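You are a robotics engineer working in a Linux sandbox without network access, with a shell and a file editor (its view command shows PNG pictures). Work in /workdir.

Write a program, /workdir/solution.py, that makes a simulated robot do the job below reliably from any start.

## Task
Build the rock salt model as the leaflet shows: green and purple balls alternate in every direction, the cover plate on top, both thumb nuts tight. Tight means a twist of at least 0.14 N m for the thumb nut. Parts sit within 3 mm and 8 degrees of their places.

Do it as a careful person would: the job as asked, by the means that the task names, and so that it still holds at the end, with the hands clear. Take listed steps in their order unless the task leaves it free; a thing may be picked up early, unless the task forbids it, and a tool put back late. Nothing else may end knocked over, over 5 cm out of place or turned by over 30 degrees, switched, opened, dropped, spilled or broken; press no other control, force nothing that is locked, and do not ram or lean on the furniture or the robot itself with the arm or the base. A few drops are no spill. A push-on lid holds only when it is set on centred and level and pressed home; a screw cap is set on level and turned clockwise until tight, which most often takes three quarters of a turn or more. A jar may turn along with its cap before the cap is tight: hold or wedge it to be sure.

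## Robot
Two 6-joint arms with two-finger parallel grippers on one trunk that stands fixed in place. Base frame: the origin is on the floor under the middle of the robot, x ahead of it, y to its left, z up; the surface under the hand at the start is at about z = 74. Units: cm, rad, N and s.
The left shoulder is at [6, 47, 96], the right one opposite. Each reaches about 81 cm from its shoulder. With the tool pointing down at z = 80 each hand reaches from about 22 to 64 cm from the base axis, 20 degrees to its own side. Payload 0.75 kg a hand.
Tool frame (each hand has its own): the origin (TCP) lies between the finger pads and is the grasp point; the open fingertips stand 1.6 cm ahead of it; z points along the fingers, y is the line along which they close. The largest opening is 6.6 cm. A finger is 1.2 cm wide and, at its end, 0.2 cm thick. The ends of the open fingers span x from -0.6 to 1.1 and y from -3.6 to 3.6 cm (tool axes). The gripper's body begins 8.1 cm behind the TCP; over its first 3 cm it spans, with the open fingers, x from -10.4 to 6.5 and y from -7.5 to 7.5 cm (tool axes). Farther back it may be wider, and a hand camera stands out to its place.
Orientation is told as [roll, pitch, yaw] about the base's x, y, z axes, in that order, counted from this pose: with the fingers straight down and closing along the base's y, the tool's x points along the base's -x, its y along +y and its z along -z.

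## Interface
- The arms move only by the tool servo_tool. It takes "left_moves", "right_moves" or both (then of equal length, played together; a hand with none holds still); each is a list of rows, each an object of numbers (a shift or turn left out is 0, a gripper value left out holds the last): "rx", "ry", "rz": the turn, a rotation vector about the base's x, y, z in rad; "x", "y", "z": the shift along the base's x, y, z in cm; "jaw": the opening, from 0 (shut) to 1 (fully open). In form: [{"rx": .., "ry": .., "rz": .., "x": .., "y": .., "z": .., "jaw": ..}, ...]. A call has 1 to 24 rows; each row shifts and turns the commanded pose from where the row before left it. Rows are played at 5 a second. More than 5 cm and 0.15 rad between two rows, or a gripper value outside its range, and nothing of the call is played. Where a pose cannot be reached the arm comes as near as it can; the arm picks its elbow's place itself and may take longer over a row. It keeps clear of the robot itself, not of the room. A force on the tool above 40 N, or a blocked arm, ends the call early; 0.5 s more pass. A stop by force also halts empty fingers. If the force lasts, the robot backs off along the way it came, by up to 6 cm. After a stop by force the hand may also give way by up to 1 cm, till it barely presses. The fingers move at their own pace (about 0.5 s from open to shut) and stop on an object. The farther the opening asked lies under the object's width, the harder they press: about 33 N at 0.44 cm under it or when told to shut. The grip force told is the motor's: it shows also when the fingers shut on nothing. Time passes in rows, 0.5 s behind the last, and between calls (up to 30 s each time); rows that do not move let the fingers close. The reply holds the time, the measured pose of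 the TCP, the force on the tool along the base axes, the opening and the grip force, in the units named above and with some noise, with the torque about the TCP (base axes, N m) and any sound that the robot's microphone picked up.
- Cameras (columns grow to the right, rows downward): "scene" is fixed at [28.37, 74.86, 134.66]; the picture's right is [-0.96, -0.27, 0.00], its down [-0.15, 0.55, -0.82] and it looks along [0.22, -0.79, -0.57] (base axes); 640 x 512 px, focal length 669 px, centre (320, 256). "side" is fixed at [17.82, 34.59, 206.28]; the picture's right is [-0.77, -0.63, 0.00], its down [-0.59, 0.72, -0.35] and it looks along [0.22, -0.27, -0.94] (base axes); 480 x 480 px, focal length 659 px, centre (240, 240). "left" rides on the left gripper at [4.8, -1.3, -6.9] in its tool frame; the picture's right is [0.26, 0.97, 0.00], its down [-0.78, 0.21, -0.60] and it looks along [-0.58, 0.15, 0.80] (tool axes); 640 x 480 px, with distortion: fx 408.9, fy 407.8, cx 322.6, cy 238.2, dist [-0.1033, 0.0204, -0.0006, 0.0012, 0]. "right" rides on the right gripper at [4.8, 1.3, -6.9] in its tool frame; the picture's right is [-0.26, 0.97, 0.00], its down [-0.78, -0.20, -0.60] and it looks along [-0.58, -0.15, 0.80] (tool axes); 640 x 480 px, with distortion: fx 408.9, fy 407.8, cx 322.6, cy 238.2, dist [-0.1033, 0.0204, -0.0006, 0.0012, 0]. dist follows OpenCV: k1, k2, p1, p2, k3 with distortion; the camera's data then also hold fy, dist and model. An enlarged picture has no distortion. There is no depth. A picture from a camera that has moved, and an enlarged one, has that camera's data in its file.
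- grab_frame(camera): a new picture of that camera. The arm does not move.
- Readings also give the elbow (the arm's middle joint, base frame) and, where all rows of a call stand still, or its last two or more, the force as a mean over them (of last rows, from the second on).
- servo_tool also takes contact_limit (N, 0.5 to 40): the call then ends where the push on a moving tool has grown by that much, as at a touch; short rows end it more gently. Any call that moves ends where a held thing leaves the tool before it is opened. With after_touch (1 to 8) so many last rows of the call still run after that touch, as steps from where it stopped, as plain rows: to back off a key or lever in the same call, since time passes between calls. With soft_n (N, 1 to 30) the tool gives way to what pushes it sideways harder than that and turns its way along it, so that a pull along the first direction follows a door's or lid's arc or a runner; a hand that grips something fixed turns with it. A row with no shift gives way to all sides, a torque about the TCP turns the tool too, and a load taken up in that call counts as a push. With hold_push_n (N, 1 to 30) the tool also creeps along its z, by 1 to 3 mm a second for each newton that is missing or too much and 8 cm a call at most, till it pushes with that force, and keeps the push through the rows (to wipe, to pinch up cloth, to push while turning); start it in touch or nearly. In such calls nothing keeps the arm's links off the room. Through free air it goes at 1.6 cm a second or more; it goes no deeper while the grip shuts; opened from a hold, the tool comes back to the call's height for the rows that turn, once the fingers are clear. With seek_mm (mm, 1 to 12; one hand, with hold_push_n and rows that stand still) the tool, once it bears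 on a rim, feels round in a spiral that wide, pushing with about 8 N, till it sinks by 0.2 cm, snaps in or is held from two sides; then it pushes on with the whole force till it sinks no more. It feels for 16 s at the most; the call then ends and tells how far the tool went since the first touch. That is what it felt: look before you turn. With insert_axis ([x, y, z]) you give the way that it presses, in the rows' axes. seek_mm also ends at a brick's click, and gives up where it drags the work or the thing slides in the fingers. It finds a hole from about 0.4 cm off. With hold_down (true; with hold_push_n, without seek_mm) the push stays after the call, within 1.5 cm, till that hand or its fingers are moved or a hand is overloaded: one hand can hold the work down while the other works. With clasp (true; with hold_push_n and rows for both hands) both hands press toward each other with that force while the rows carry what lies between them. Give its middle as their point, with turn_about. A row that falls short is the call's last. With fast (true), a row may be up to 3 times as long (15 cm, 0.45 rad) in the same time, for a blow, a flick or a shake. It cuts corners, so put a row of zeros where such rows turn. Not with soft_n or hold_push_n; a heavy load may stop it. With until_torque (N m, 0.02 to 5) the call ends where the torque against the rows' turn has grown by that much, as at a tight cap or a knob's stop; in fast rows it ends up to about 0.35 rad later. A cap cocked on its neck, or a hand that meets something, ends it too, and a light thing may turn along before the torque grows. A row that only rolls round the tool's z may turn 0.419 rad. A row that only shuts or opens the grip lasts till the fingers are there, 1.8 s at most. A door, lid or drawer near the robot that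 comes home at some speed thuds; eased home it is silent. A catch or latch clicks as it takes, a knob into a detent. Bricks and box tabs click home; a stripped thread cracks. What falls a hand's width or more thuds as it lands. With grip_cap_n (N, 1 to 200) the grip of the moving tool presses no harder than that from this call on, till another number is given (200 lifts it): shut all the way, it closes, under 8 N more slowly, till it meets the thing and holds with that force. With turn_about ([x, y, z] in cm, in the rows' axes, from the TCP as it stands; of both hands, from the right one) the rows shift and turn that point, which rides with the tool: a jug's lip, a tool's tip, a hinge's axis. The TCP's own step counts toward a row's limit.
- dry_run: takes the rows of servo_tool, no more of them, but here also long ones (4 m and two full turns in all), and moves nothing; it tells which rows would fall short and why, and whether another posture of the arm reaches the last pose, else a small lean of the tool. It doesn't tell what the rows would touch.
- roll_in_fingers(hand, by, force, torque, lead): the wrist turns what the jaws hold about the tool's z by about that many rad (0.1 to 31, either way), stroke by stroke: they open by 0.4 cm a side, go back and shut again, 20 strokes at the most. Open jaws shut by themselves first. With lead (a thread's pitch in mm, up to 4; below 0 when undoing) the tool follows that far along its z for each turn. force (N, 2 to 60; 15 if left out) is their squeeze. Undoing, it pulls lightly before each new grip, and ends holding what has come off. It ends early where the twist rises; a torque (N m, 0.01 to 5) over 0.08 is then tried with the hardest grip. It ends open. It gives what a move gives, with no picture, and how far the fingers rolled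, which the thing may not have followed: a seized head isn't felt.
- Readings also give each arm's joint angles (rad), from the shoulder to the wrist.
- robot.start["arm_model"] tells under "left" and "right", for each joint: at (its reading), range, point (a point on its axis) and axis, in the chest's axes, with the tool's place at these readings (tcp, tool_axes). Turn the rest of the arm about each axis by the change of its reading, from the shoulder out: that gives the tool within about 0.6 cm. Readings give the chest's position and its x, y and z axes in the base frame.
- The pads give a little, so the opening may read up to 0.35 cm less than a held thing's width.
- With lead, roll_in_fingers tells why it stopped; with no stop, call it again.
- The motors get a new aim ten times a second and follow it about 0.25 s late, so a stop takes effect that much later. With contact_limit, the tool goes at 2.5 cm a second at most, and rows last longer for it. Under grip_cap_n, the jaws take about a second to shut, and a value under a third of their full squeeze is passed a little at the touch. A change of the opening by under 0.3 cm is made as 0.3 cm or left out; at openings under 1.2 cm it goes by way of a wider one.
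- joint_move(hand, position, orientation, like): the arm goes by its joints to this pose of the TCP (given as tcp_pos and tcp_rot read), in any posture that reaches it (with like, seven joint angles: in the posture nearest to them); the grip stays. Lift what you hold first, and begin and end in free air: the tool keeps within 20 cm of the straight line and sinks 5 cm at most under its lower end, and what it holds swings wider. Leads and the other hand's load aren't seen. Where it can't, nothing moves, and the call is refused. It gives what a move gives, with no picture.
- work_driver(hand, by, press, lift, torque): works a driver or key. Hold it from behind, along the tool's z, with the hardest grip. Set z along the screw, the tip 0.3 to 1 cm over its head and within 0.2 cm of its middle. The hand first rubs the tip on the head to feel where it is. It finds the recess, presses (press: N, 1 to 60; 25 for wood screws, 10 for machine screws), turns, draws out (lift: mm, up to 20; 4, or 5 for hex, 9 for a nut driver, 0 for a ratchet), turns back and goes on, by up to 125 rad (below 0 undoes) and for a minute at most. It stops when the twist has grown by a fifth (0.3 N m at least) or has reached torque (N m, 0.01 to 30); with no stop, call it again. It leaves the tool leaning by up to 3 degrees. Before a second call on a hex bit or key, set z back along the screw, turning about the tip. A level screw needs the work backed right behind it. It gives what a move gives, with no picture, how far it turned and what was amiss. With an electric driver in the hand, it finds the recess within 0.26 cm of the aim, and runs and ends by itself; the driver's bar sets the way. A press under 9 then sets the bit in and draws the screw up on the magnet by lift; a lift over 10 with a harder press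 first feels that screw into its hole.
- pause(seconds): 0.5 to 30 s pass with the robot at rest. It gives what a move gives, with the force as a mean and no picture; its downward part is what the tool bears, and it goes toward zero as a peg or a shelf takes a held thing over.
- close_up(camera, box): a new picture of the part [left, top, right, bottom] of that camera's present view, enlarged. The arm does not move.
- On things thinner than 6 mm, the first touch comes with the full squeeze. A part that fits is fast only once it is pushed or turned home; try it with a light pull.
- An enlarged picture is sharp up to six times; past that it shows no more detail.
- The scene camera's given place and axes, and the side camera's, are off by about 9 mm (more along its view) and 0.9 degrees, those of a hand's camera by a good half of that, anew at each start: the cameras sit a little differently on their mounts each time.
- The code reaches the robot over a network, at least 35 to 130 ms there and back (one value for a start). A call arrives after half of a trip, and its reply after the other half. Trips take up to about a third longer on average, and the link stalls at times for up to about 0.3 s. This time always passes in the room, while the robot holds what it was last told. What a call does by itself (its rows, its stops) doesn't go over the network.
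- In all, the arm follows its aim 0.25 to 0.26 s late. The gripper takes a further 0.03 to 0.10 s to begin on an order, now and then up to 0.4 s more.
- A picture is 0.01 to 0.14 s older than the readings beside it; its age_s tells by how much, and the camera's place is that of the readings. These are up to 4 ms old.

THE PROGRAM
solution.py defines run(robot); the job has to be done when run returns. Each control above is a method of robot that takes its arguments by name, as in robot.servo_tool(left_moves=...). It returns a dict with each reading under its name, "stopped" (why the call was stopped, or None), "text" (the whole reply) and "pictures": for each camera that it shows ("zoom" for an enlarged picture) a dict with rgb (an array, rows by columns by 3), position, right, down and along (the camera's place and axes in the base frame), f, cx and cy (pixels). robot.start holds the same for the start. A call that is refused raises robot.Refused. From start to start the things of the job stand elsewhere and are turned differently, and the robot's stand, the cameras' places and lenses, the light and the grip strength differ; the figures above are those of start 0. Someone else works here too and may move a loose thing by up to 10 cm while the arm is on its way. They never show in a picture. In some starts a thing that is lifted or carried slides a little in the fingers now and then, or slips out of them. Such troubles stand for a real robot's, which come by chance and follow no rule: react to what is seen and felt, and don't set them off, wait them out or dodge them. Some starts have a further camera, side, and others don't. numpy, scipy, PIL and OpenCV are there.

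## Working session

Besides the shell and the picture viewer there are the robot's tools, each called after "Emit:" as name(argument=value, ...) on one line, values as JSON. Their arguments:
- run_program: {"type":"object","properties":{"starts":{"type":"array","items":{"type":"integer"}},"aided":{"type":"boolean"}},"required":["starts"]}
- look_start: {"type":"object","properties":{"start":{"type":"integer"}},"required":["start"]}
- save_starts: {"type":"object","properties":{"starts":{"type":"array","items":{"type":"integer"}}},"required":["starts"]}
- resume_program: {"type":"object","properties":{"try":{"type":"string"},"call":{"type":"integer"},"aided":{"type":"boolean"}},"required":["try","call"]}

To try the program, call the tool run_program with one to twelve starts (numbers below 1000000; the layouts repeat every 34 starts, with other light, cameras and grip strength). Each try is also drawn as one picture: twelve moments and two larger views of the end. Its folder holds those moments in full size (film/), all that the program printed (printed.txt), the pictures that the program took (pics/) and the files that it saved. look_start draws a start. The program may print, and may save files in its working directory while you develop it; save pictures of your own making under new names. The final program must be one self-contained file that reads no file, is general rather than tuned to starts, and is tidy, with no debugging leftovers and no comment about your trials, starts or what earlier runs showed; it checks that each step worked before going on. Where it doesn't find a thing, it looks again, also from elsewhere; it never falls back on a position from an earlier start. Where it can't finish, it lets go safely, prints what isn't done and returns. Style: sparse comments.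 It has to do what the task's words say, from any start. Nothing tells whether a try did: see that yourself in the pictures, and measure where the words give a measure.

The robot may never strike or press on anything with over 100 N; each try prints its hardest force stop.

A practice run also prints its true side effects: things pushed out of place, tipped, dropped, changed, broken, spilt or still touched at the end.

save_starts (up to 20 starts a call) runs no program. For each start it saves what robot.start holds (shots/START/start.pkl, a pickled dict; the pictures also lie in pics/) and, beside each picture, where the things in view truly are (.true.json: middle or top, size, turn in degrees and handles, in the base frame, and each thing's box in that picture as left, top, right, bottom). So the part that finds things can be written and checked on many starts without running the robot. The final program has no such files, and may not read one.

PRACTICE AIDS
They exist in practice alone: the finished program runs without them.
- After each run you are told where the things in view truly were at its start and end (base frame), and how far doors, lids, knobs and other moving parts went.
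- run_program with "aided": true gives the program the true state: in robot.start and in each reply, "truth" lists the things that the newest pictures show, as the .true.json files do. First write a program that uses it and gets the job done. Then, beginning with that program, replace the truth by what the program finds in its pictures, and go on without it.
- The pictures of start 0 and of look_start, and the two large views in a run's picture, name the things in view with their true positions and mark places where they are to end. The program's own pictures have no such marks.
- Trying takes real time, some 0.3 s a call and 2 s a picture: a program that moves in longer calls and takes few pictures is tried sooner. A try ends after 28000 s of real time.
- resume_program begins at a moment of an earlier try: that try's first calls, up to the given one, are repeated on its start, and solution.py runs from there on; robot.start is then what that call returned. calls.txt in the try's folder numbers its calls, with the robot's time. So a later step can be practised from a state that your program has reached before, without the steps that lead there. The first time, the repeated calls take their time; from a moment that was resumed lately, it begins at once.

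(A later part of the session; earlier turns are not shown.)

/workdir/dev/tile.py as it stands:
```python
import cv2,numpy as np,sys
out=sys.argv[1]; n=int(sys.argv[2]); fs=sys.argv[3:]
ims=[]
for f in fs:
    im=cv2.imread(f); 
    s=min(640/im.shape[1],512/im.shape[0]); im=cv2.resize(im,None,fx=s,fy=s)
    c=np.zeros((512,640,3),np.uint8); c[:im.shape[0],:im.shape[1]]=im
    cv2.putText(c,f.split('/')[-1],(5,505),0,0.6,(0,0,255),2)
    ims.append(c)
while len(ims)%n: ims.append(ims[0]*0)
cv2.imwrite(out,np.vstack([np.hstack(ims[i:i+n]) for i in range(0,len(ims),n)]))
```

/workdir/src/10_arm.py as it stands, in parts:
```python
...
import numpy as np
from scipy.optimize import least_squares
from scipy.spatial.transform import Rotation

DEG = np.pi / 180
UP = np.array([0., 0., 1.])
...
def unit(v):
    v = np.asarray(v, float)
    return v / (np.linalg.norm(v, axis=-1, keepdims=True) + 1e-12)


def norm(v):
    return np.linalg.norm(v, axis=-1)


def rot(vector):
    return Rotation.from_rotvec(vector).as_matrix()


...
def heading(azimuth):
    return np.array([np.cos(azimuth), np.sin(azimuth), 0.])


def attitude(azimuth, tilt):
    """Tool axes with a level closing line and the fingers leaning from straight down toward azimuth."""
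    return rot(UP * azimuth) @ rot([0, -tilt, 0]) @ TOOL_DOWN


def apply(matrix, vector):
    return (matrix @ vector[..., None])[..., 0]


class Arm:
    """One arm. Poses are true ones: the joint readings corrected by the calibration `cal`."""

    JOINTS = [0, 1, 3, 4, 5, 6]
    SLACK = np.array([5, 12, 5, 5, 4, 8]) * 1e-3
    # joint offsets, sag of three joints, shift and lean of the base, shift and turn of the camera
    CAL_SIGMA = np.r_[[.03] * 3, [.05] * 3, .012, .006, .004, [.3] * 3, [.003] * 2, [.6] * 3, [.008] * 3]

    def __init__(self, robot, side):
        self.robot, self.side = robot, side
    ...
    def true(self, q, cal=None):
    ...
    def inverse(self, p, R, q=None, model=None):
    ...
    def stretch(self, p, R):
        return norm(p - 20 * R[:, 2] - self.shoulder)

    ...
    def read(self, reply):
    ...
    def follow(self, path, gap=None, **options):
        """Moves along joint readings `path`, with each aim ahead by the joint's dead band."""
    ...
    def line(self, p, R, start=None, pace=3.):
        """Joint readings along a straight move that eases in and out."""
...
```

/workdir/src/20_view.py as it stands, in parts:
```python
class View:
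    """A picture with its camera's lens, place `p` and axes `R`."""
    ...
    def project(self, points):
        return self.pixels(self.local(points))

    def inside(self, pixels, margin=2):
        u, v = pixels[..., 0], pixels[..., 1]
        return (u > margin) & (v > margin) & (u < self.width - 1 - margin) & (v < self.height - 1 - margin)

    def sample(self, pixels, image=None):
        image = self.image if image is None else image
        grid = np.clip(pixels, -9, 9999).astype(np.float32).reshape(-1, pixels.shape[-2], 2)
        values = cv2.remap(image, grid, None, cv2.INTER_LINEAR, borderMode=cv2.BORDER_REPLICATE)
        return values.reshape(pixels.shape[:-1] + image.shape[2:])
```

View /workdir/dev/t.png

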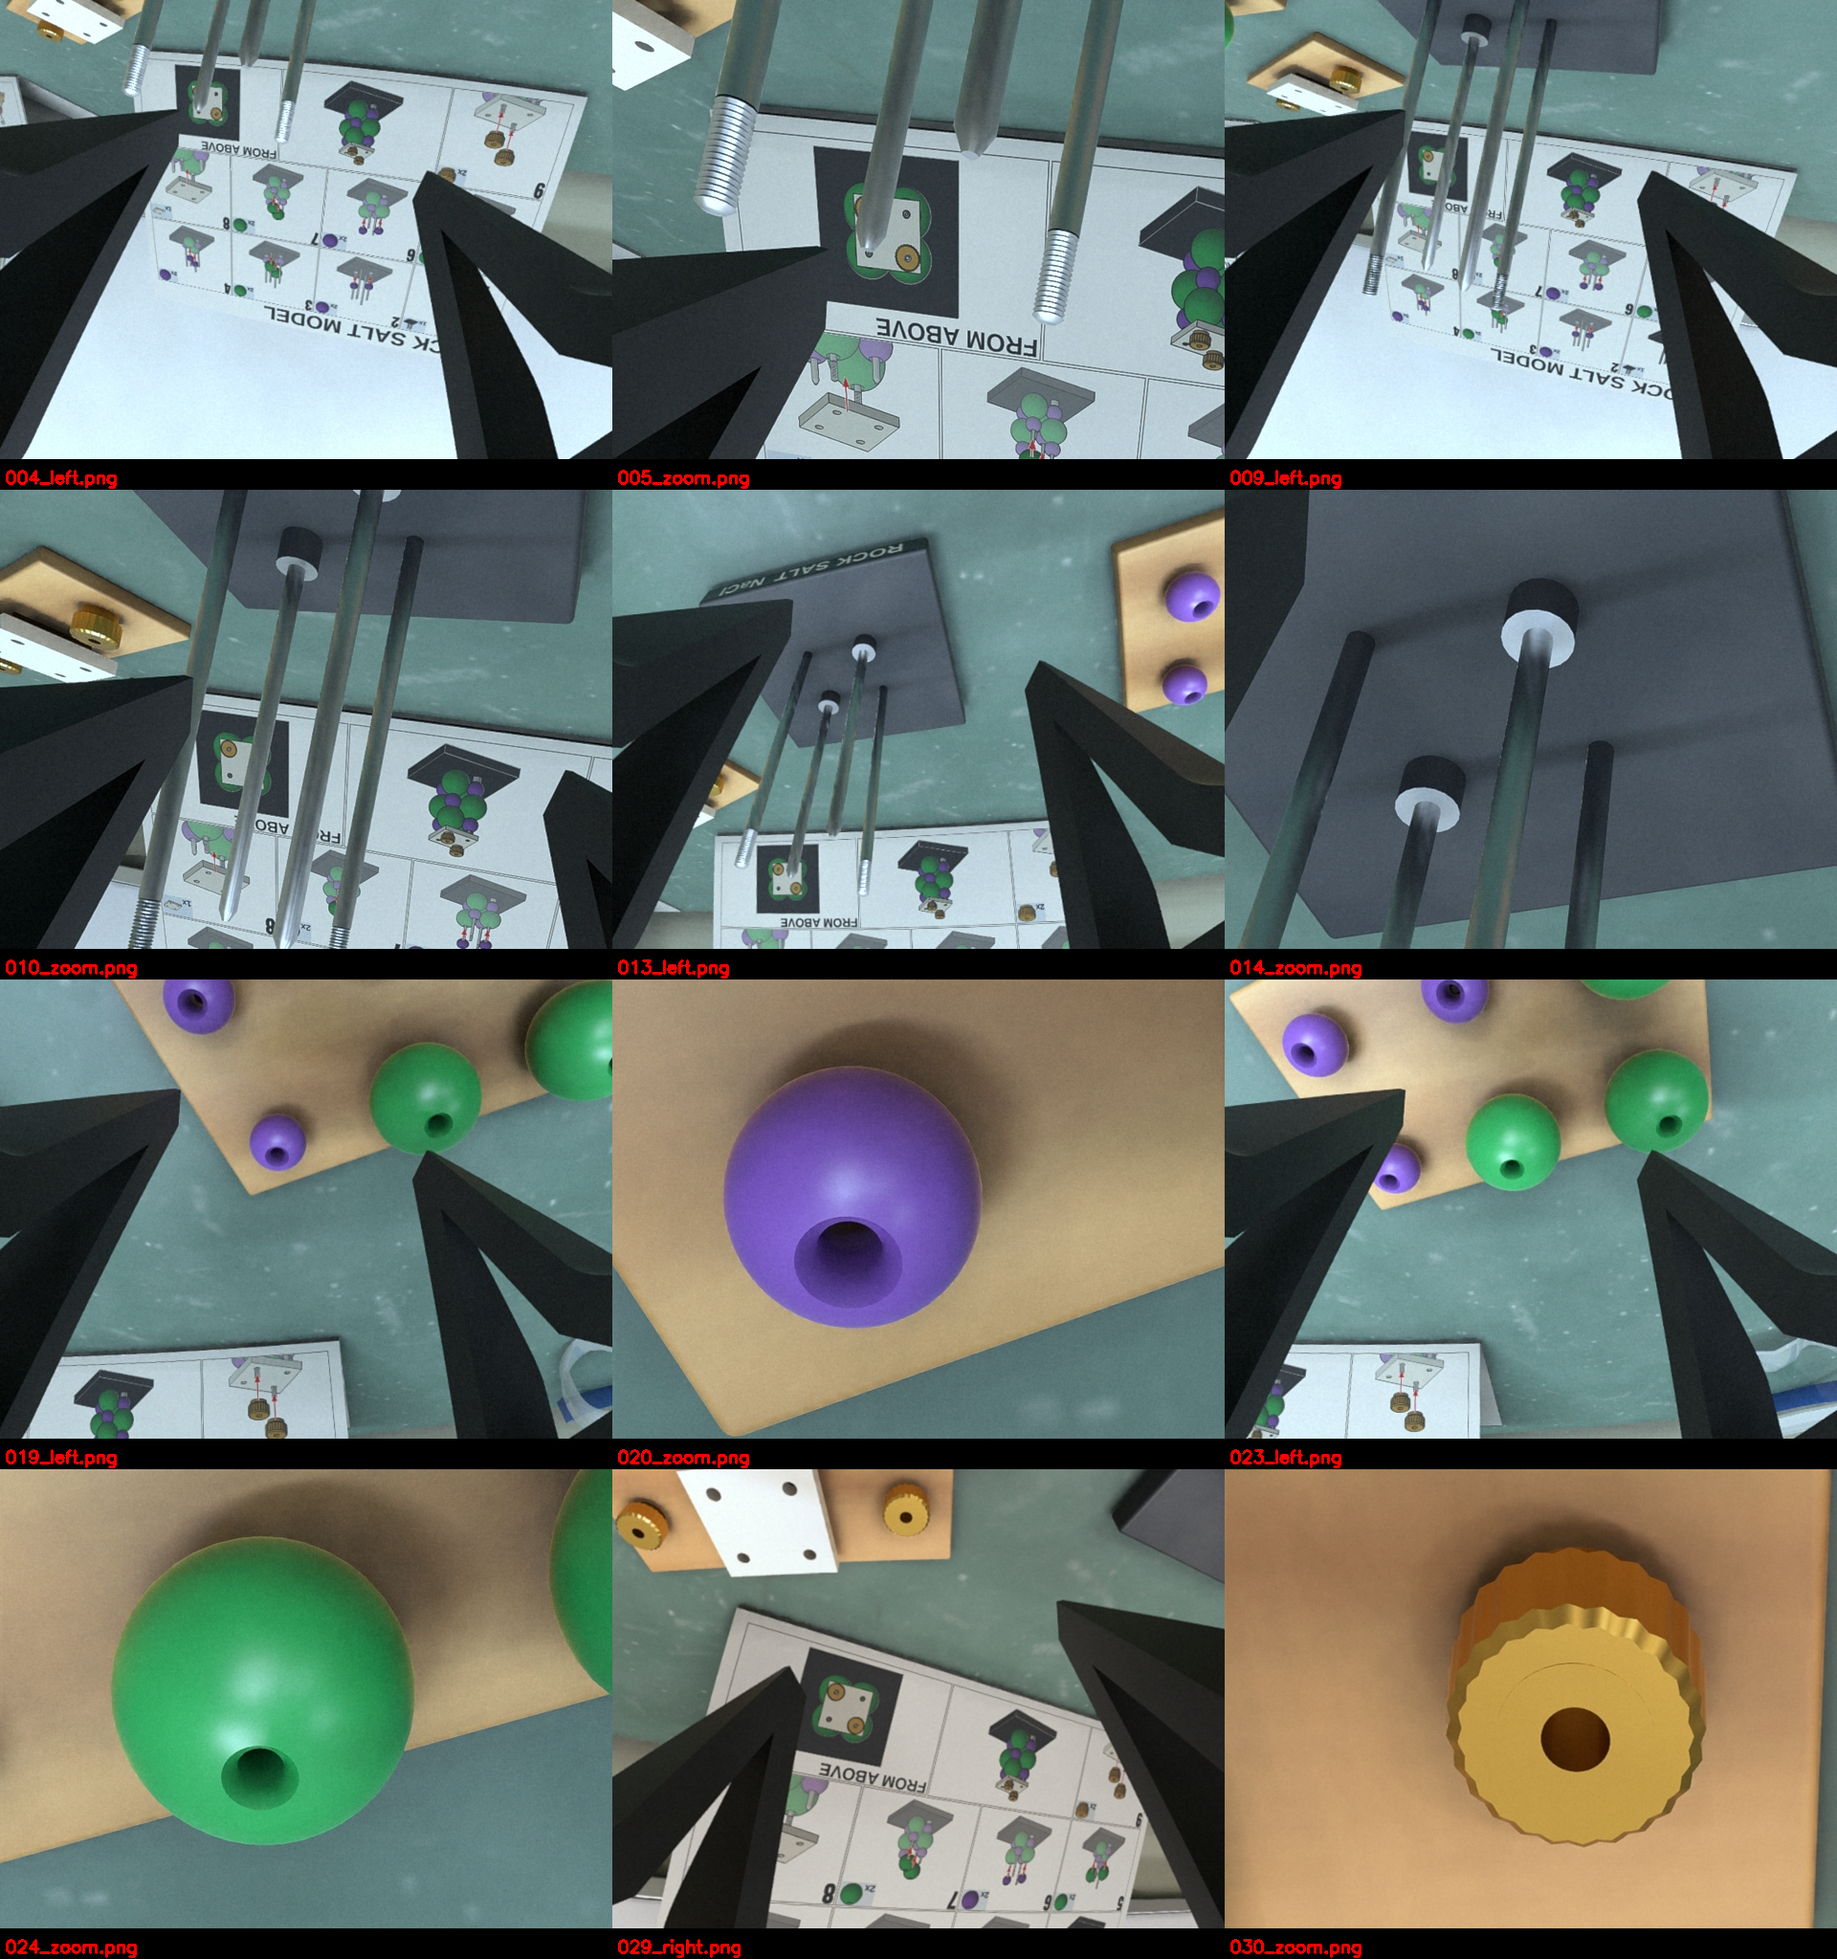

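```bash
cd /workdir; cat runs/007_start5/pics/004_left.json; echo; cat runs/007_start5/pics/005_zoom.json; echo; python3 - <<'E'
import json
t=json.load(open('shots/1/pics/000_left.true.json'))
print(json.dumps(t)[:1500])
import pickle
s=pickle.load(open('shots/1/start.pkl','rb'));print(s.keys());print(s['arm_model']['left']['range'])
E
```

```text
{"position": [41.55, 7.03, 90.77], "right": [0.2593, 0.9458, -0.1955], "down": [0.1167, 0.1703, 0.9784], "along": [0.9587, -0.2765, -0.0662], "f": 408.9, "cx": 322.6, "cy": 238.2, "fy": 407.8, "dist": [-0.1033, 0.0204, -0.0006, 0.0012, 0], "model": "radial", "age_s": 0.019}
{"position": [41.55, 7.03, 90.77], "right": [0.2592, 0.9458, -0.1956], "down": [0.1167, 0.1704, 0.9784], "along": [0.9588, -0.2764, -0.0662], "f": 867.1, "cx": 516.5, "cy": 527.2, "age_s": 0.023}
{"time_s": 0.0, "things": [{"name": "sodium ball", "centre": [56.1, -21.9, 76.3], "size": [2.4, 2.4, 2.2], "yaw": -99.0, "tilt": 0, "foot_top_z": [75.2, 77.4]}, {"name": "sodium ball", "centre": [49.1, -26.8, 76.3], "size": [2.4, 2.4, 2.2], "yaw": -99.0, "tilt": 0, "foot_top_z": [75.2, 77.4]}, {"name": "chloride ball", "centre": [55.2, -27.8, 77.2], "size": [4.1, 4.1, 4.0], "yaw": -99.0, "tilt": 0, "foot_top_z": [75.2, 79.2]}, {"name": "chloride ball", "centre": [57.1, -15.9, 77.2], "size": [4.1, 4.1, 4.0], "yaw": -99.0, "tilt": 0, "foot_top_z": [75.2, 79.2]}, {"name": "sodium ball", "centre": [51.0, -14.9, 76.3], "size": [2.4, 2.4, 2.2], "yaw": -99.0, "tilt": 0, "foot_top_z": [75.2, 77.4]}, {"name": "sodium ball", "centre": [46.6, 17.4, 76.3], "size": [2.4, 2.4, 2.2], "yaw": -121.0, "tilt": 0, "foot_top_z": [75.2, 77.4], "box": [337, 174, 363, 200]}, {"name": "chloride ball", "centre": [50.0, -20.9, 77.2], "size": [4.1, 4.1, 4.0], "yaw": -99.0, "tilt": 0, "foot_top_z":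 [75.2, 79.2]}, {"name": "chloride ball", "centre": [49.7, 22.5, 77.2], "size": [4.1, 4.1, 4.0], "yaw": -121.0, "tilt": 0, "foot_top_z": [75.2, 79.2], "box": [369, 210, 412, 253]}, {"name": "sodium ball", "centre": [41.3, 20.6, 76.3], "size": [2.4, 2.4, 2.2], "yaw": -121.0, "tilt": 0, "foot_top_z": [75.2, 77.4], "box": [391, 132, 418, 161]}, {"name": "sodium ball", "centre": [44.4, 25.7, 76.3], "size": [2.4, 2.4, 2.2], "yaw": -121.0, "tilt": 0, "foot_top_z": [75.2, 77.4], "box": [429, 177, 456, 203]}, {"name": 
dict_keys(['stopped', 'text', 'time_s', 'left_tcp_pos', 'left_tcp_rot', 'left_contact_force', 'left_ft_torque', 'left_finger_gap', 'left_grip_force', 'left_joint angles', 'left_elbow', 'right_tcp_pos', 'right_tcp_rot', 'right_contact_force', 'right_ft_torque', 'right_finger_gap', 'right_grip_force', 'right_joint angles', 'right_elbow', 'chest position', 'chest axes', 'pictures', 'arm_model'])
[[-3.05433, 3.05433], [-1.81514, 1.22173], [0.0, 0.0], [0.03491, 3.10669], [-3.05433, 3.05433], [-1.8326, 2.19911], [-3.05433, 3.05433]]
```

```bash
cd /workdir; cat >> src/20_view.py <<'E'

    def across(self, local, tangents):
        """Pixels of edge points and the direction across each edge."""
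        pixels = self.pixels(local)
        along = unit(self.pixels(local + .01 * tangents) - pixels)
        return pixels, along[..., ::-1] * [-1, 1]

    def step(self, pixels, normals, width):
        """Change of the log colour across edges."""
        return np.log((self.sample(pixels + width * normals) + 15) / (self.sample(pixels - width * normals) + 15))

    def snap(self, pixels, normals, reach, rising=False):
        """How far along its normal the strongest edge lies from each pixel, and whether there is one."""
        offsets = np.arange(-reach - 1.5, reach + 1.51, .5)
        lines = pixels + offsets[:, None, None] * normals
        profile = sum(self.sample(lines + k * normals[:, ::-1] * [1, -1]) for k in (-1, 0, 1)) / 3
        slope = profile[2:] - profile[:-2]
        slope = np.maximum(slope.mean(-1), 0) if rising else norm(slope) / 1.7
        offsets = offsets[1:-1, None]
        best = (slope * (1 - .4 * (offsets / (reach + 1)) ** 2)).argmax(0)
        peak = slope[best, np.arange(len(best))]
        weights = np.maximum(slope - .6 * peak, 0) * (np.abs(offsets - offsets[best, 0]) <= 2)
        shift = (weights * offsets).sum(0) / (weights.sum(0) + 1e-9)
        return shift, (peak > 2.5) & (np.abs(shift) < reach) & self.inside(lines[0]) & self.inside(lines[-1])

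    def planes(self, pixels, normals):
        """Normals of the planes through the camera that hold the edges at these pixels."""
        return unit(np.cross(self.rays(pixels), self.rays(pixels + normals[:, ::-1] * [1, -1])))
E
cat > src/30_balls.py <<'E'


def colour_mask(view, colour):
    r, g, b = cv2.split(cv2.GaussianBlur(view.image, (0, 0), 1.))
    if colour == "green":
        return (g - np.maximum(r, b) > .2 * (g + 12)) & (g - r > .36 * (g + 12))
    return (b - g > .27 * (b + 12)) & (r - g > .06 * (b + 12)) & (b > r)


def cone(rays):
    """Axis and half angle of the cone through these rays."""
    axis = np.linalg.lstsq(rays, np.ones(len(rays)), rcond=None)[0]
    return unit(axis), np.arccos(min(1 / norm(axis), 1))


def around(axis, count):
    first = unit(np.cross(axis, [.1, 1, 0]))
    turn = np.arange(count)[:, None] * 2 * np.pi / count
    return np.cos(turn) * first + np.sin(turn) * np.cross(axis, first)


def trace_ball(view, axis, angle, mask):
    """Sets a cone on a ball's outline. Returns it with the share of the outline seen, or None."""
    for reach in (3, 2):
        spokes = around(axis, 120)
        pixels = view.pixels(axis + np.tan(angle) * spokes)
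        normals = unit(view.pixels(axis + np.tan(angle + .001) * spokes) - pixels)
        shift, good = view.snap(pixels, normals, reach)
        good &= view.sample(pixels - (3 + .06 * angle * view.f) * normals, mask) > .5
        rays, used = view.rays(pixels + shift[:, None] * normals), good
        for limit in (1.5, .8, .5):
            if used.sum() < 25:
                return None
            axis, angle = cone(rays[used])
            used = good & (np.abs(np.arccos(rays @ axis) - angle) < max(limit / view.f, .005 * angle))
    return axis, angle, used.mean()


def see_balls(view, colour):
    """Centres, in the camera's frame, of the balls of one colour, each with the share of its outline seen."""
    mask = colour_mask(view, colour).astype(np.uint8)
    random, found = np.random.default_rng(0), []
    for contour in cv2.findContours(mask, cv2.RETR_EXTERNAL, cv2.CHAIN_APPROX_NONE)[0]:
        pixels = contour[view.inside(contour[:, 0], 1), 0]
        if len(pixels) < 20:
            continue
        rays = view.rays(pixels)
        for _ in range(5):
            if len(rays) < 20:
                break
            first, spread = random.integers(0, len(rays), (200, 1)), random.integers(5, len(rays) // 3, (200, 1))
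            a, b, c = rays[(first + spread * np.arange(3)) % len(rays)].transpose(1, 0, 2)
            axes = unit(np.cross(b - a, c - a))
            axes *= np.sign(axes[:, 2:])
            angles = np.arccos(np.clip((axes * a).sum(1), -1, 1))
            size = angles * view.f
            off = np.abs(np.arccos(np.clip(axes @ rays.T, -1, 1)) - angles[:, None]) * view.f
            hits = off < 1 + .008 * np.minimum(size, 150)[:, None]
            score = hits.sum(1) * ((size > 5) & (angles < .45) & (hits.sum(1) > 1.4 * size))
            if score.max() < 15:
                break
            axis, angle = cone(rays[hits[score.argmax()]])
            rays = rays[rays @ axis < np.cos(angle + 3 / view.f)]
            ball = trace_ball(view, axis, angle + .5 / view.f, mask.astype(np.float32))
            if ball and ball[2] > .3:
                found.append((ball[0] * Ball.RADIUS[colour] / np.sin(ball[1]), ball[2]))
    return found
E
cat > src/25_things.py <<'E'


def segment(a, b, count, margin=.12):
    a, b = np.array(a, float), np.array(b, float)
    return np.c_[a + np.linspace(margin, 1 - margin, count)[:, None] * (b - a), np.tile(unit(b - a), (count, 1))]


def circle(centre, radius, count):
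    turn = np.arange(count) * 2 * np.pi / count
    spokes = np.c_[np.cos(turn), np.sin(turn), np.zeros(count)]
    return np.c_[centre + radius * spokes, np.cross(UP, spokes)]


def flanks(foot, height, radius, eye, count):
    """The two sides of an upright cylinder as seen from `eye`."""
    toward = (eye - foot) * [1, 1, 0]
    share = min(radius / norm(toward), 1)
    side = np.cross(UP, unit(toward)) * np.sqrt(1 - share ** 2)
    feet = [foot + radius * (share * unit(toward) + sign * side) for sign in (1, -1)]
    return np.r_[segment(feet[0], feet[0] + UP * height, count, .05),
                 segment(feet[1] + UP * height, feet[1], count, .05)]


def finger_edges(gap):
    """The fingertips' outline in the tool frame; each tangent runs with the finger on the same side."""
    corners = np.array([[1.527, 1.755, -2], [.815, .193, 1.555], [.815, -.006, 1.555],
                        [-.167, -.006, 1.552], [-1.457, .356, -2]]) + [0, gap / 2, 0]
    edges = np.r_[segment(*corners[:2], 8), segment(*corners[2:4], 6, .15), segment(*corners[3:], 8)]
    return np.r_[edges, edges * [1, -1, 1, -1, 1, -1]]


class Thing:
    """Something upright. `pose` is its place and its turn; `rest` is the place's height over the table."""

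    rest = 0.

    def __init__(self, place, turn=0.):
        self.pose = np.r_[place, turn]

    @property
    def p(self):
        return self.pose[:3]

    @property
    def R(self):
        return rot(UP * self.pose[3])

    def world(self, points):
        return np.asarray(points, float) @ self.R.T + self.p


class Ball(Thing):
    RADIUS = {"green": 2.02, "purple": 1.17}
    HALF_HEIGHT = {"green": 1.98, "purple": 1.08}
    BOARD = 1.2

    def __init__(self, colour, place):
        super().__init__(place)
        self.colour, self.radius = colour, self.RADIUS[colour]
        self.rest = self.BOARD + self.HALF_HEIGHT[colour]
E
cat > src/40_hand.py <<'E'


def marks(points, planes, weight, offset=0.):
    """Rows that each say: this point lies `offset` in front of this plane through the camera."""
    column = np.ones((len(planes), 1))
    return np.c_[column * points, planes, column * offset, column * np.reshape(weight, (-1, 1))]


def misfit(rows, local):
    return ((rows[:, 3:6] * local).sum(1) - rows[:, 6]) / norm(local) * rows[:, 7]


def ball_marks(view, centre, radius):
    bearing = marks(np.zeros(3), around(unit(centre), 4)[:2], view.f / .4)
    return np.r_[bearing, marks(np.zeros(3), unit(centre)[None], view.f * radius / norm(centre), norm(centre))]


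class Hand(Arm):
    """An arm with its camera. It learns its calibration, and where things are, from its own pictures."""

    def __init__(self, robot, side):
        super().__init__(robot, side)
        self.table = 74.
        self.seen = []

    def place_camera(self, view):
        (p, R), (eye, axes) = self.true(view.q), self.eye()
        view.p, view.R = p + R @ eye, R @ axes
        return view

    def look(self, box=None):
        if box is None:
            view = View(self.robot.grab_frame(camera=self.side)["pictures"][self.side])
        else:
            view = View(self.robot.close_up(camera=self.side, box=[int(v) for v in box])["pictures"]["zoom"])
        R = view.R @ self.mount[1].T
        view.q = self.q = self.inverse(view.p - R @ self.mount[0], R, model=self.forward)
        view.gap = self.gap
        return self.place_camera(view)

    def vantage(self, target, azimuth, tilt, distance, roll=0., rise=.25):
        """The pose from which the camera sees `target` clear of the fingers."""
        R = attitude(azimuth, tilt) @ rot(UP * roll)
        eye, axes = self.eye()
        return target - R @ (eye + distance * axes @ [0, -np.sin(rise), np.cos(rise)]), R

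    def adjust(self):
        """Fits the calibration, the table's height and the things' places to all that was seen."""
        things = list({id(thing): thing for _, thing, _ in self.seen if thing}.values())
        joints = np.array([q for q, _, _ in self.seen])
        rows = np.concatenate([rows for _, _, rows in self.seen])
        sighting = np.repeat(np.arange(len(self.seen)), [len(rows) for _, _, rows in self.seen])
        owner = np.array([things.index(thing) if thing else -1 for _, thing, _ in self.seen])[sighting]
        rests = np.array([thing.rest for thing in things])
        before = np.array([thing.pose for thing in things]).reshape(-1, 4)
        count = len(self.cal)

        def residuals(x):
            cal, table, poses = x[:count], x[count], x[count + 1:].reshape(-1, 4)
            (p, R), (eye, axes) = self.true(joints, cal), self.eye(cal)
            poses0 = np.r_[poses, np.zeros((1, 4))]
            world = apply(rot(poses0[:, 3:] * UP)[owner], rows[:, :3]) + poses0[owner, :3]
            tool = np.where(owner[:, None] < 0, rows[:, :3], ((world - p[sighting])[:, None] @ R[sighting])[:, 0])
            return np.r_[misfit(rows, (tool - eye) @ axes), cal / self.CAL_SIGMA, (table - 74) / .5,
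                         (poses[:, 2] - table - rests) / .03, (poses - before).ravel() / 10]

        x = solve(residuals, np.r_[self.cal, self.table, before.ravel()], len(rows))
        self.cal, self.table = x[:count], x[count]
        for thing, pose in zip(things, x[count + 1:].reshape(-1, 4)):
            thing.pose = pose
        return np.median(np.abs(residuals(x)[:len(rows)]))

    def note_fingers(self, view, search=False):
        edges = finger_edges(view.gap)
        eye, axes = self.eye()
        if search:
            grid = np.mgrid[-1.5:1.51:.1, -1.5:1.51:.1, -1.5:1.51:.1].reshape(3, -1).T
            pixels, normals = view.across((edges[:, :3] - eye - grid[:, None]) @ axes, edges[:, 3:] @ axes)
            score = np.clip(view.step(pixels, normals, 3).mean(-1), -.2, .6).mean(1)
            eye = eye + grid[score.argmax()]
        pixels, normals = view.across((edges[:, :3] - eye) @ axes, edges[:, 3:] @ axes)
        shift, good = view.snap(pixels, normals, 5, rising=True)
        good &= view.step(pixels + shift[:, None] * normals, normals, 3).mean(-1) > .3
        if good.sum() > 20:
            planes = view.planes(pixels + shift[:, None] * normals, normals)
            self.seen.append((view.q, None, marks(edges[good, :3], planes[good], view.f)))

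    def spot_balls(self, view, slack):
        """The balls on the boards that a picture shows, each with its centre in the camera's frame."""
        found = []
        for colour in Ball.RADIUS:
            for centre, share in see_balls(view, colour):
                ball, ray = Ball(colour, view.p + view.R @ centre), view.R @ centre
                drop = self.table + ball.rest - view.p[2]
                if share > .5 and abs(ray[2] - drop) < slack + .05 * abs(drop):
                    found.append((ball, centre))
        return found

    def note_balls(self, view, balls, slack):
        """Matches the balls in a picture to `balls`, which may all be off by `slack`, and adds the new ones."""
        found = [(ball, centre) for ball, centre in self.spot_balls(view, slack) if norm(centre) < 40]
        shifts = [known.p - ball.p for ball, _ in found for known in balls
                  if known.colour == ball.colour and norm(known.p - ball.p) < slack + 1.5]

        def twin(ball, shift):
            near = [known for known in balls if known.colour == ball.colour and norm(known.p - ball.p - shift) < 2.2]
            return near[0] if near else None

        shift = max(shifts, default=np.zeros(3),
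                    key=lambda s: sum(bool(twin(ball, s)) for ball, _ in found) - .1 * norm(s))
        for ball, centre in found:
            known = twin(ball, shift)
            if not known:
                balls.append(ball)
            self.seen.append((view.q, known or ball, ball_marks(view, centre, ball.radius)))
E
python3 - <<'E'
s=open('src/10_arm.py').read()
s=s.replace('from scipy.optimize import least_squares\n','')
s=s.replace('''class Arm:
''','''def solve(residuals, x, robust, rounds=12):
    """Least squares in which the first `robust` residuals may be outliers."""
    for turn in range(rounds):
        r = residuals(x)
        J = np.array([residuals(x + step) - r for step in np.eye(len(x)) * 1e-5]).T / 1e-5
        weights = np.ones(len(r))
        scale = max(1.5, 2 * np.median(np.abs(r[:robust]))) * max(1, 4 - turn)
        weights[:robust] = 1 / (1 + (r[:robust] / scale) ** 2)
        step = np.linalg.solve(J.T @ (J * weights[:, None]), J.T @ (weights * r))
        x = x - step
        if turn > 2 and np.abs(J @ step).max() < .05:
            break
    return x


class Arm:
''')
open('src/10_arm.py','w').write(s)
E
cat > build.sh <<'E'
#!/bin/bash
# usage: build.sh [dev files...]
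cd /workdir; cat src/*.py "$@" > solution.py; python3 -m py_compile solution.py && echo built $(wc -l < solution.py) lines
E
chmod +x build.sh
cat > dev/hook.py <<'E'


import pickle, time
np.set_printoptions(precision=2, suppress=True, linewidth=200)
LOG = open('log.txt', 'w')
SHOTS = []
def log(*a):
    print(*a, file=LOG, flush=True)
class Tap:
    def __init__(s, robot):
        s.robot = robot; s.start = robot.start; s.Refused = robot.Refused; s.n = 0; s.truth = robot.start.get('truth'); s.time = 0
    def __getattr__(s, name):
        def call(**kw):
            r = getattr(s.robot, name)(**kw); s.n += 1
            if r.get('truth'): s.truth = r['truth']
            s.time = r.get('time_s', s.time); s.last = r
            if r.get('stopped'): log('  #%d STOP' % s.n, r['stopped'])
            if 'sound' in r.get('text', '').lower() or 'heard' in r.get('text', '').lower(): log('  #%d TEXT' % s.n, [l for l in r['text'].split('\n') if 'sound' in l.lower() or 'heard' in l.lower()])
            return r
        return call
def things(robot, name):
    t = robot.truth; t = t['things'] if isinstance(t, dict) else t
    return [x for x in t or [] if name in x['name']]
_look = Hand.look
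def look(self, *a, **k):
    v = _look(self, *a, **k); v.n = self.robot.n
    pic = list(self.robot.last['pictures'].values())[0]
    SHOTS.append(dict(n=v.n, side=self.side, q=v.q, gap=v.gap, cal=self.cal.copy(), table=self.table, tag=getattr(self, 'tag', ''), truth=self.robot.truth,
                      pic={k: x for k, x in pic.items() if k != 'rgb'}))
    return v
Hand.look = look
def dump(robot, **more):
    pickle.dump(dict(start={k: v for k, v in robot.start.items() if k != 'pictures'}, pics={c: {k: x for k, x in p.items() if k != 'rgb'} for c, p in robot.start['pictures'].items()}, shots=SHOTS, **more), open('shots.pkl', 'wb'))
E
cat > dev/e1.py <<'E'


def travel(hand, p, R, safe=92.):
    p0, R0 = hand.pose(); path = []
    q = hand.q
    if p0[2] < safe - 1:
        path += hand.line(np.r_[p0[:2], safe], R0, q); q = path[-1]
    path += hand.line(np.r_[p[:2], max(p[2], safe)], R, q, 4.5); q = path[-1]
    if p[2] < safe: path += hand.line(p, R, q)
    hand.follow(path)

def calibrate(hand):
    balls = []
    hand.tag = 'cal'
    v = hand.look(); hand.note_fingers(v, True); hand.adjust()
    own = [b for b, _ in hand.spot_balls(hand.place_camera(v), 5) if b.p[1] * hand.sign > 0]
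    centre = np.mean([b.p for b in own], 0); centre[2] = 77
    for i, (az, tilt, roll, d) in enumerate([(0, 5, 0, 27), (25, 15, -25, 24), (0, 35, 0, 20), (-30, 30, 25, 22), (-20, 5, -25, 21), (35, 35, 25, 22)]):
        p, R = hand.vantage(centre, hand.bearing(centre) + az * DEG, tilt * DEG, d, roll * DEG)
        travel(hand, p, R, 84)
        v = hand.look(); hand.note_fingers(v); hand.note_balls(v, balls, 4 if i < 3 else 2)
        t = time.process_time(); e = hand.adjust()
        centre = np.mean([b.p for b in balls if b.p[1] * hand.sign > 0], 0)
        log(hand.side, i, len(balls), 'err %.2f' % e, 't %.1f' % (time.process_time() - t), hand.cal[:9] / DEG, hand.cal[9:12], hand.cal[14:17], '%.2f' % hand.table, hand.pose()[0], 'stretch %.1f' % hand.stretch(p, R))
    return balls, centre

def run(robot):
    robot = Tap(robot)
    hands = [Hand(robot, s) for s in ('left', 'right')]
    for h in hands:
        balls, centre = calibrate(h)
        T = things(robot, 'ball')
        log(np.array([b.p - min((np.array(t['centre']) for t in T), key=lambda c: norm(c - b.p)) for b in balls]))
        S = np.array([51.5, 1, 82.])
        h.tag = 'stand'
        for az, tilt, d, z in [(0, 10, 24, 79), (-30, 25, 20, 81), (30, 25, 20, 81), (0, 35, 14, 85), (-45, 40, 13, 86), (45, 40, 13, 86)]:
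            p, R = h.vantage(np.r_[S[:2], z], h.bearing(S) + az * DEG, tilt * DEG, d)
            log(az, p, h.stretch(p, R))
            p[2] = max(p[2], 90 if norm((p - S)[:2]) < 9 else 85)
            travel(h, p, R); v = h.look()
            u = v.project(np.r_[S[:2], z + 1]); h.look(np.clip([u[0] - 160, u[1] - 120, u[0] + 160, u[1] + 120], 0, [640, 480, 640, 480]))
        travel(h, np.r_[centre[:2] - 8 * heading(h.bearing(centre))[:2], 96], attitude(h.bearing(centre), .4))
    dump(robot)
    print(robot.n, robot.time)
E
./build.sh dev/hook.py dev/e1.py
```

```text
built 591 lines
```

Emit:
run_program(starts=[2,7], aided=true)

```text
start 2: the program ran to its end; ended at 85 s after 64 calls; force stops 0; side effects: none; picture: runs/011_start2/film.png
truly, at the start (base frame, cm): sodium ball middle [52.9, -20.7, 76.3], turned -75.0 degrees; sodium ball middle [48.4, -28.1, 76.3], turned -75.0 degrees; chloride ball middle [54.4, -26.5, 77.2], turned -75.0 degrees; chloride ball middle [51.3, -14.9, 77.2], turned -75.0 degrees; sodium ball middle [45.3, -16.6, 76.3], turned -75.0 degrees; sodium ball middle [51.9, 13.9, 76.3], turned -81.0 degrees; chloride ball middle [46.9, -22.3, 77.2], turned -75.0 degrees; chloride ball middle [51.1, 19.9, 77.2], turned -81.0 degrees; sodium ball middle [45.8, 13.0, 76.3], turned -81.0 degrees; sodium ball middle [44.9, 18.9, 76.3], turned -81.0 degrees; chloride ball middle [50.2, 25.8, 77.2], turned -81.0 degrees; chloride ball middle [44.0, 24.9, 77.2], turned -81.0 degrees; cover plate middle [64.8, -23.7, 76.0], turned -87.0 degrees; thumb nut middle [64.4, -17.3, 75.5], turned 93.0 degrees; thumb nut middle [65.2, -30.1, 75.5], turned 93.0 degrees; peg board middle [49.9, -21.5, 75.1], turned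 -75.0 degrees
truly, at the end (base frame, cm): sodium ball middle [52.9, -20.7, 76.3], turned -75.0 degrees; sodium ball middle [48.4, -28.1, 76.3], turned -75.0 degrees; chloride ball middle [54.4, -26.5, 77.2], turned -75.0 degrees; chloride ball middle [51.3, -14.9, 77.2], turned -75.0 degrees; sodium ball middle [45.3, -16.6, 76.3], turned -75.0 degrees; sodium ball middle [51.9, 13.9, 76.3], turned -81.0 degrees; chloride ball middle [46.9, -22.3, 77.2], turned -75.0 degrees; chloride ball middle [51.1, 19.9, 77.2], turned -81.0 degrees; sodium ball middle [45.8, 13.0, 76.3], turned -81.0 degrees; sodium ball middle [44.9, 18.9, 76.3], turned -81.0 degrees; chloride ball middle [50.2, 25.8, 77.2], turned -81.0 degrees; chloride ball middle [44.0, 24.9, 77.2], turned -81.0 degrees; cover plate middle [64.8, -23.7, 76.0], turned -87.0 degrees; thumb nut middle [64.4, -17.3, 75.5], turned 93.0 degrees; thumb nut middle [65.2, -30.1, 75.5], turned 93.0 degrees; peg board middle [48.0, 19.4, 75.1], turned -81.0 degrees
64 84.7

start 7: the program ran to its end; ended at 85 s after 64 calls; force stops 0; side effects: none; picture: runs/011_start7/film.png
truly, at the start (base frame, cm): sodium ball middle [50.5, -18.2, 76.3], turned -76.0 degrees; sodium ball middle [45.9, -25.5, 76.3], turned -76.0 degrees; chloride ball middle [51.9, -24.0, 77.2], turned -76.0 degrees; chloride ball middle [49.0, -12.4, 77.2], turned -76.0 degrees; sodium ball middle [43.0, -13.9, 76.3], turned -76.0 degrees; sodium ball middle [55.6, 18.2, 76.3], turned -55.0 degrees; chloride ball middle [44.5, -19.7, 77.2], turned -76.0 degrees; chloride ball middle [52.2, 23.1, 77.2], turned -55.0 degrees; sodium ball middle [50.6, 14.7, 76.3], turned -55.0 degrees; sodium ball middle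 [47.1, 19.5, 76.3], turned -55.0 degrees; chloride ball middle [48.7, 28.0, 77.2], turned -55.0 degrees; chloride ball middle [43.6, 24.4, 77.2], turned -55.0 degrees; cover plate middle [65.7, -14.2, 76.0], turned -84.0 degrees; thumb nut middle [65.0, -7.8, 75.5], turned 96.0 degrees; thumb nut middle [66.4, -20.6, 75.5], turned 96.0 degrees; peg board middle [49.6, 21.3, 75.1], turned -55.0 degrees
truly, at the end (base frame, cm): sodium ball middle [50.5, -18.2, 76.3], turned -76.0 degrees; sodium ball middle [45.9, -25.5, 76.3], turned -76.0 degrees; chloride ball middle [51.9, -24.0, 77.2], turned -76.0 degrees; chloride ball middle [49.0, -12.4, 77.2], turned -76.0 degrees; sodium ball middle [43.0, -13.9, 76.3], turned -76.0 degrees; sodium ball middle [55.6, 18.2, 76.3], turned -55.0 degrees; chloride ball middle [44.5, -19.7, 77.2], turned -76.0 degrees; chloride ball middle [52.2, 23.1, 77.2], turned -55.0 degrees; sodium ball middle [50.6, 14.7, 76.3], turned -55.0 degrees; sodium ball middle [47.1, 19.5, 76.3], turned -55.0 degrees; chloride ball middle [48.7, 28.0, 77.2], turned -55.0 degrees; chloride ball middle [43.6, 24.4, 77.2], turned -55.0 degrees; cover plate middle [65.7, -14.2, 76.0], turned -84.0 degrees; thumb nut middle [65.0, -7.8, 75.5], turned 96.0 degrees; thumb nut middle [66.4, -20.6, 75.5], turned 96.0 degrees; peg board middle [47.5, -18.9, 75.1], turned -76.0 degrees
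64 84.9
```

```bash
cd /workdir; cat runs/011_start2/log.txt; grep -v '^ *\[' runs/011_start7/log.txt; python3 dev/tile.py dev/t.png 4 $(ls runs/011_start2/pics/*.png | tail -n +11 | head -12)
```

```text
left 0 6 err 0.15 t 0.0 [ 0.02 -0.03 -0.01 -0.26  0.13 -0.03 -0.   -0.    0.  ] [-0. -0.  0.] [-0.13  0.27  0.13] 73.99 [40.78 22.6  94.67] stretch 45.1
left 1 6 err 0.14 t 0.0 [ 0.11 -0.07 -0.29 -1.73  0.59 -0.34 -0.02 -0.   -0.02] [-0.   -0.   -0.08] [-0.14  0.28  0.12] 74.22 [40.43 17.83 90.86] stretch 43.3
left 2 6 err 0.13 t 0.0 [-0.01 -0.53  0.41 -1.6  -0.31 -0.69  0.03  0.1  -0.17] [-0.    0.   -0.05] [-0.14  0.32  0.11] 74.14 [40.05 24.39 85.45] stretch 30.0
left 3 6 err 0.17 t 0.1 [-0.01  0.35 -0.28 -1.7  -0.37 -1.   -0.38  0.09 -0.19] [-0.    0.   -0.01] [-0.13  0.33  0.11] 74.04 [44.06 28.74 86.53] stretch 35.5
left 4 6 err 0.17 t 0.1 [ 0.    0.28 -0.   -1.67 -0.48 -0.84 -0.57  0.2  -0.29] [ 0.   -0.   -0.02] [-0.13  0.32  0.11] 74.05 [44.65 21.51 89.  ] stretch 46.7
left 5 6 err 0.18 t 0.1 [-0.   -0.18  0.1  -1.67 -0.41 -0.89 -0.3   0.12 -0.26] [ 0.    0.   -0.07] [-0.13  0.32  0.11] 74.18 [37.9  19.91 86.52] stretch 34.8
[[0.31 0.43 0.17]
 [0.33 0.48 0.18]
 [0.4  0.49 0.15]
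 [0.39 0.48 0.17]
 [0.34 0.49 0.15]
 [0.37 0.54 0.15]]
0 [45.88  4.85 93.5 ] 57.182375133831584
-30 [48.77  7.87 90.52] 52.60159829239358
30 [44.19  2.07 90.52] 53.698213012118146
0 [48.52  3.55 89.79] 50.343157291904824
-45 [51.29  4.44 89.95] 54.989019028586874
45 [48.06  0.79 89.95] 55.374204166497265
right 0 6 err 0.09 t 0.0 [-0.01 -0.33 -0.23  0.06 -0.3   0.01 -0.04 -0.01 -0.  ] [-0.   -0.    0.01] [ 0.26 -0.68 -0.34] 73.97 [ 42.96 -23.69  94.43] stretch 45.6
right 1 6 err 0.09 t 0.0 [ 0.03  0.26 -0.05 -0.61 -2.55 -0.8  -0.01 -0.02  0.01] [-0.01 -0.    0.04] [ 0.25 -0.69 -0.34] 73.90 [ 45.73 -28.11  89.68] stretch 41.3
right 2 6 err 0.11 t 0.0 [ 0.03  0.42  0.36 -0.74 -2.89 -0.25 -0.1  -0.02  0.04] [0.  0.  0.1] [ 0.24 -0.67 -0.35] 73.72 [ 42.52 -24.48  84.52] stretch 32.2
right 3 6 err 0.12 t 0.1 [-0.   -0.33  1.17 -0.74 -2.94 -0.2  -0.31  0.02 -0.06] [0.   0.   0.03] [ 0.23 -0.7  -0.36] 73.91 [ 42.05 -19.45  86.76] stretch 39.5
right 4 6 err 0.13 t 0.1 [ 0.01  0.58  0.59 -0.82 -2.8   0.09 -0.02 -0.38  0.  ] [-0.   -0.    0.14] [ 0.24 -0.71 -0.36] 73.62 [ 46.58 -22.01  88.21] stretch 47.4
right 5 6 err 0.13 t 0.1 [ 0.    0.34  0.31 -0.8  -2.83  0.04  0.27  0.04  0.11] [-0.    0.    0.12] [ 0.25 -0.7  -0.35] 73.66 [ 44.63 -28.69  86.66] stretch 34.8
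[[ 0.79 -0.36 -0.36]
 [ 0.84 -0.26 -0.37]
 [ 0.76 -0.3  -0.36]
 [ 0.77 -0.31 -0.37]
 [ 0.83 -0.15 -0.35]
 [ 0.77 -0.34 -0.36]]
0 [45.94 -2.24 93.17] 58.98980649523131
-30 [44.61  0.42 90.33] 55.798842285993885
30 [48.56 -5.26 90.33] 54.106498601204045
0 [48.62 -0.87 89.68] 52.32772502108197
-45 [48.63  1.63 89.89] 57.480771046798395
45 [50.87 -1.87 89.89] 56.321065638218265
left 0 6 err 0.06 t 0.0 [ 0.01 -0.1  -0.06 -0.04 -0.07 -0.01 -0.01 -0.   -0.  ] [-0.  0.  0.] [ 0.37 -0.56 -0.9 ] 73.99 [43.78 24.11 93.66] stretch 46.0
left 1 6 err 0.08 t 0.0 [-0.05  0.2  -0.41  0.34  0.3  -1.14  0.04 -0.01 -0.01] [ 0.    0.   -0.03] [ 0.37 -0.56 -0.89] 74.07 [43.05 19.84 89.39] stretch 43.7
left 2 6 err 0.09 t 0.0 [-0.01 -0.07  0.27  0.4  -0.04 -1.12 -0.09  0.   -0.04] [ 0.   -0.   -0.02] [ 0.37 -0.55 -0.9 ] 74.07 [42.31 24.98 84.27] stretch 31.7
left 3 6 err 0.09 t 0.0 [-0.   -0.52  0.54  0.47  0.06 -1.    0.27  0.01 -0.02] [ 0.   -0.   -0.04] [ 0.36 -0.56 -0.9 ] 74.12 [45.41 29.08 85.9 ] stretch 36.9
left 4 6 err 0.09 t 0.1 [-0.   -0.23  0.33  0.48  0.14 -1.05  0.35 -0.14  0.01] [-0.    0.   -0.01] [ 0.37 -0.56 -0.9 ] 74.04 [46.31 23.04 87.84] stretch 46.7
left 5 6 err 0.09 t 0.1 [-0.   -0.08  0.47  0.51  0.21 -1.    0.17 -0.42 -0.13] [-0.    0.   -0.02] [ 0.36 -0.56 -0.9 ] 74.05 [40.04 21.2  85.84] stretch 35.1
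0 [46.68  4.91 92.4 ] 57.37764038589294
-30 [49.59  7.23 89.64] 53.44312494331484
30 [45.15  2.47 89.64] 53.758650519061796
0 [49.72  3.32 89.14] 51.237349638509734
-45 [51.98  3.37 89.41] 56.08785845089542
45 [49.13  1.48 89.41] 55.31483946779489
right 0 6 err 0.07 t 0.0 [-0.06 -0.28 -0.18  0.91 -0.18  0.1  -0.03 -0.01 -0.  ] [-0.   -0.    0.01] [ 0.02  0.35 -0.35] 73.97 [ 43.63 -22.78  94.25] stretch 46.9
right 1 6 err 0.08 t 0.0 [-0.24  0.04  0.2   3.6  -0.26 -0.41 -0.01 -0.    0.02] [ 0.01 -0.01  0.06] [ 0.03  0.34 -0.35] 73.83 [ 45.52 -25.48  90.11] stretch 42.9
right 2 6 err 0.09 t 0.0 [-0.1  -0.15  0.38  3.96  0.77 -3.06 -0.05 -0.01  0.04] [ 0.01 -0.    0.05] [ 0.03  0.34 -0.35] 73.86 [ 40.28 -22.71  83.96] stretch 31.4
right 3 6 err 0.09 t 0.1 [-0.06 -0.37  0.58  4.01  1.8  -4.77 -0.3  -0.04  0.02] [ 0.    0.   -0.03] [ 0.02  0.33 -0.36] 74.07 [ 37.74 -17.18  86.58] stretch 37.5
right 4 6 err 0.12 t 0.1 [-0.01  0.17  0.22  4.03  1.89 -4.42 -0.13 -0.23  0.06] [-0.   -0.    0.04] [ 0.03  0.31 -0.36] 73.90 [ 42.6  -19.37  88.5 ] stretch 45.8
right 5 6 err 0.11 t 0.1 [-0.    0.1   0.04  4.05  1.96 -4.44 -0.03 -0.12  0.16] [-0.   -0.    0.03] [ 0.03  0.32 -0.36] 73.92 [ 41.36 -26.23  86.2 ] stretch 33.6
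0 [46.49 -3.2  93.08] 58.61604561872589
-30 [44.65 -0.65 90.18] 54.90749022765895
30 [49.5  -5.75 90.18] 54.459109407390144
0 [49.21 -1.7  89.52] 52.06153481490601
-45 [48.46  0.63 89.71] 56.506137461588736
45 [51.87 -2.04 89.71] 56.9804895715948
```

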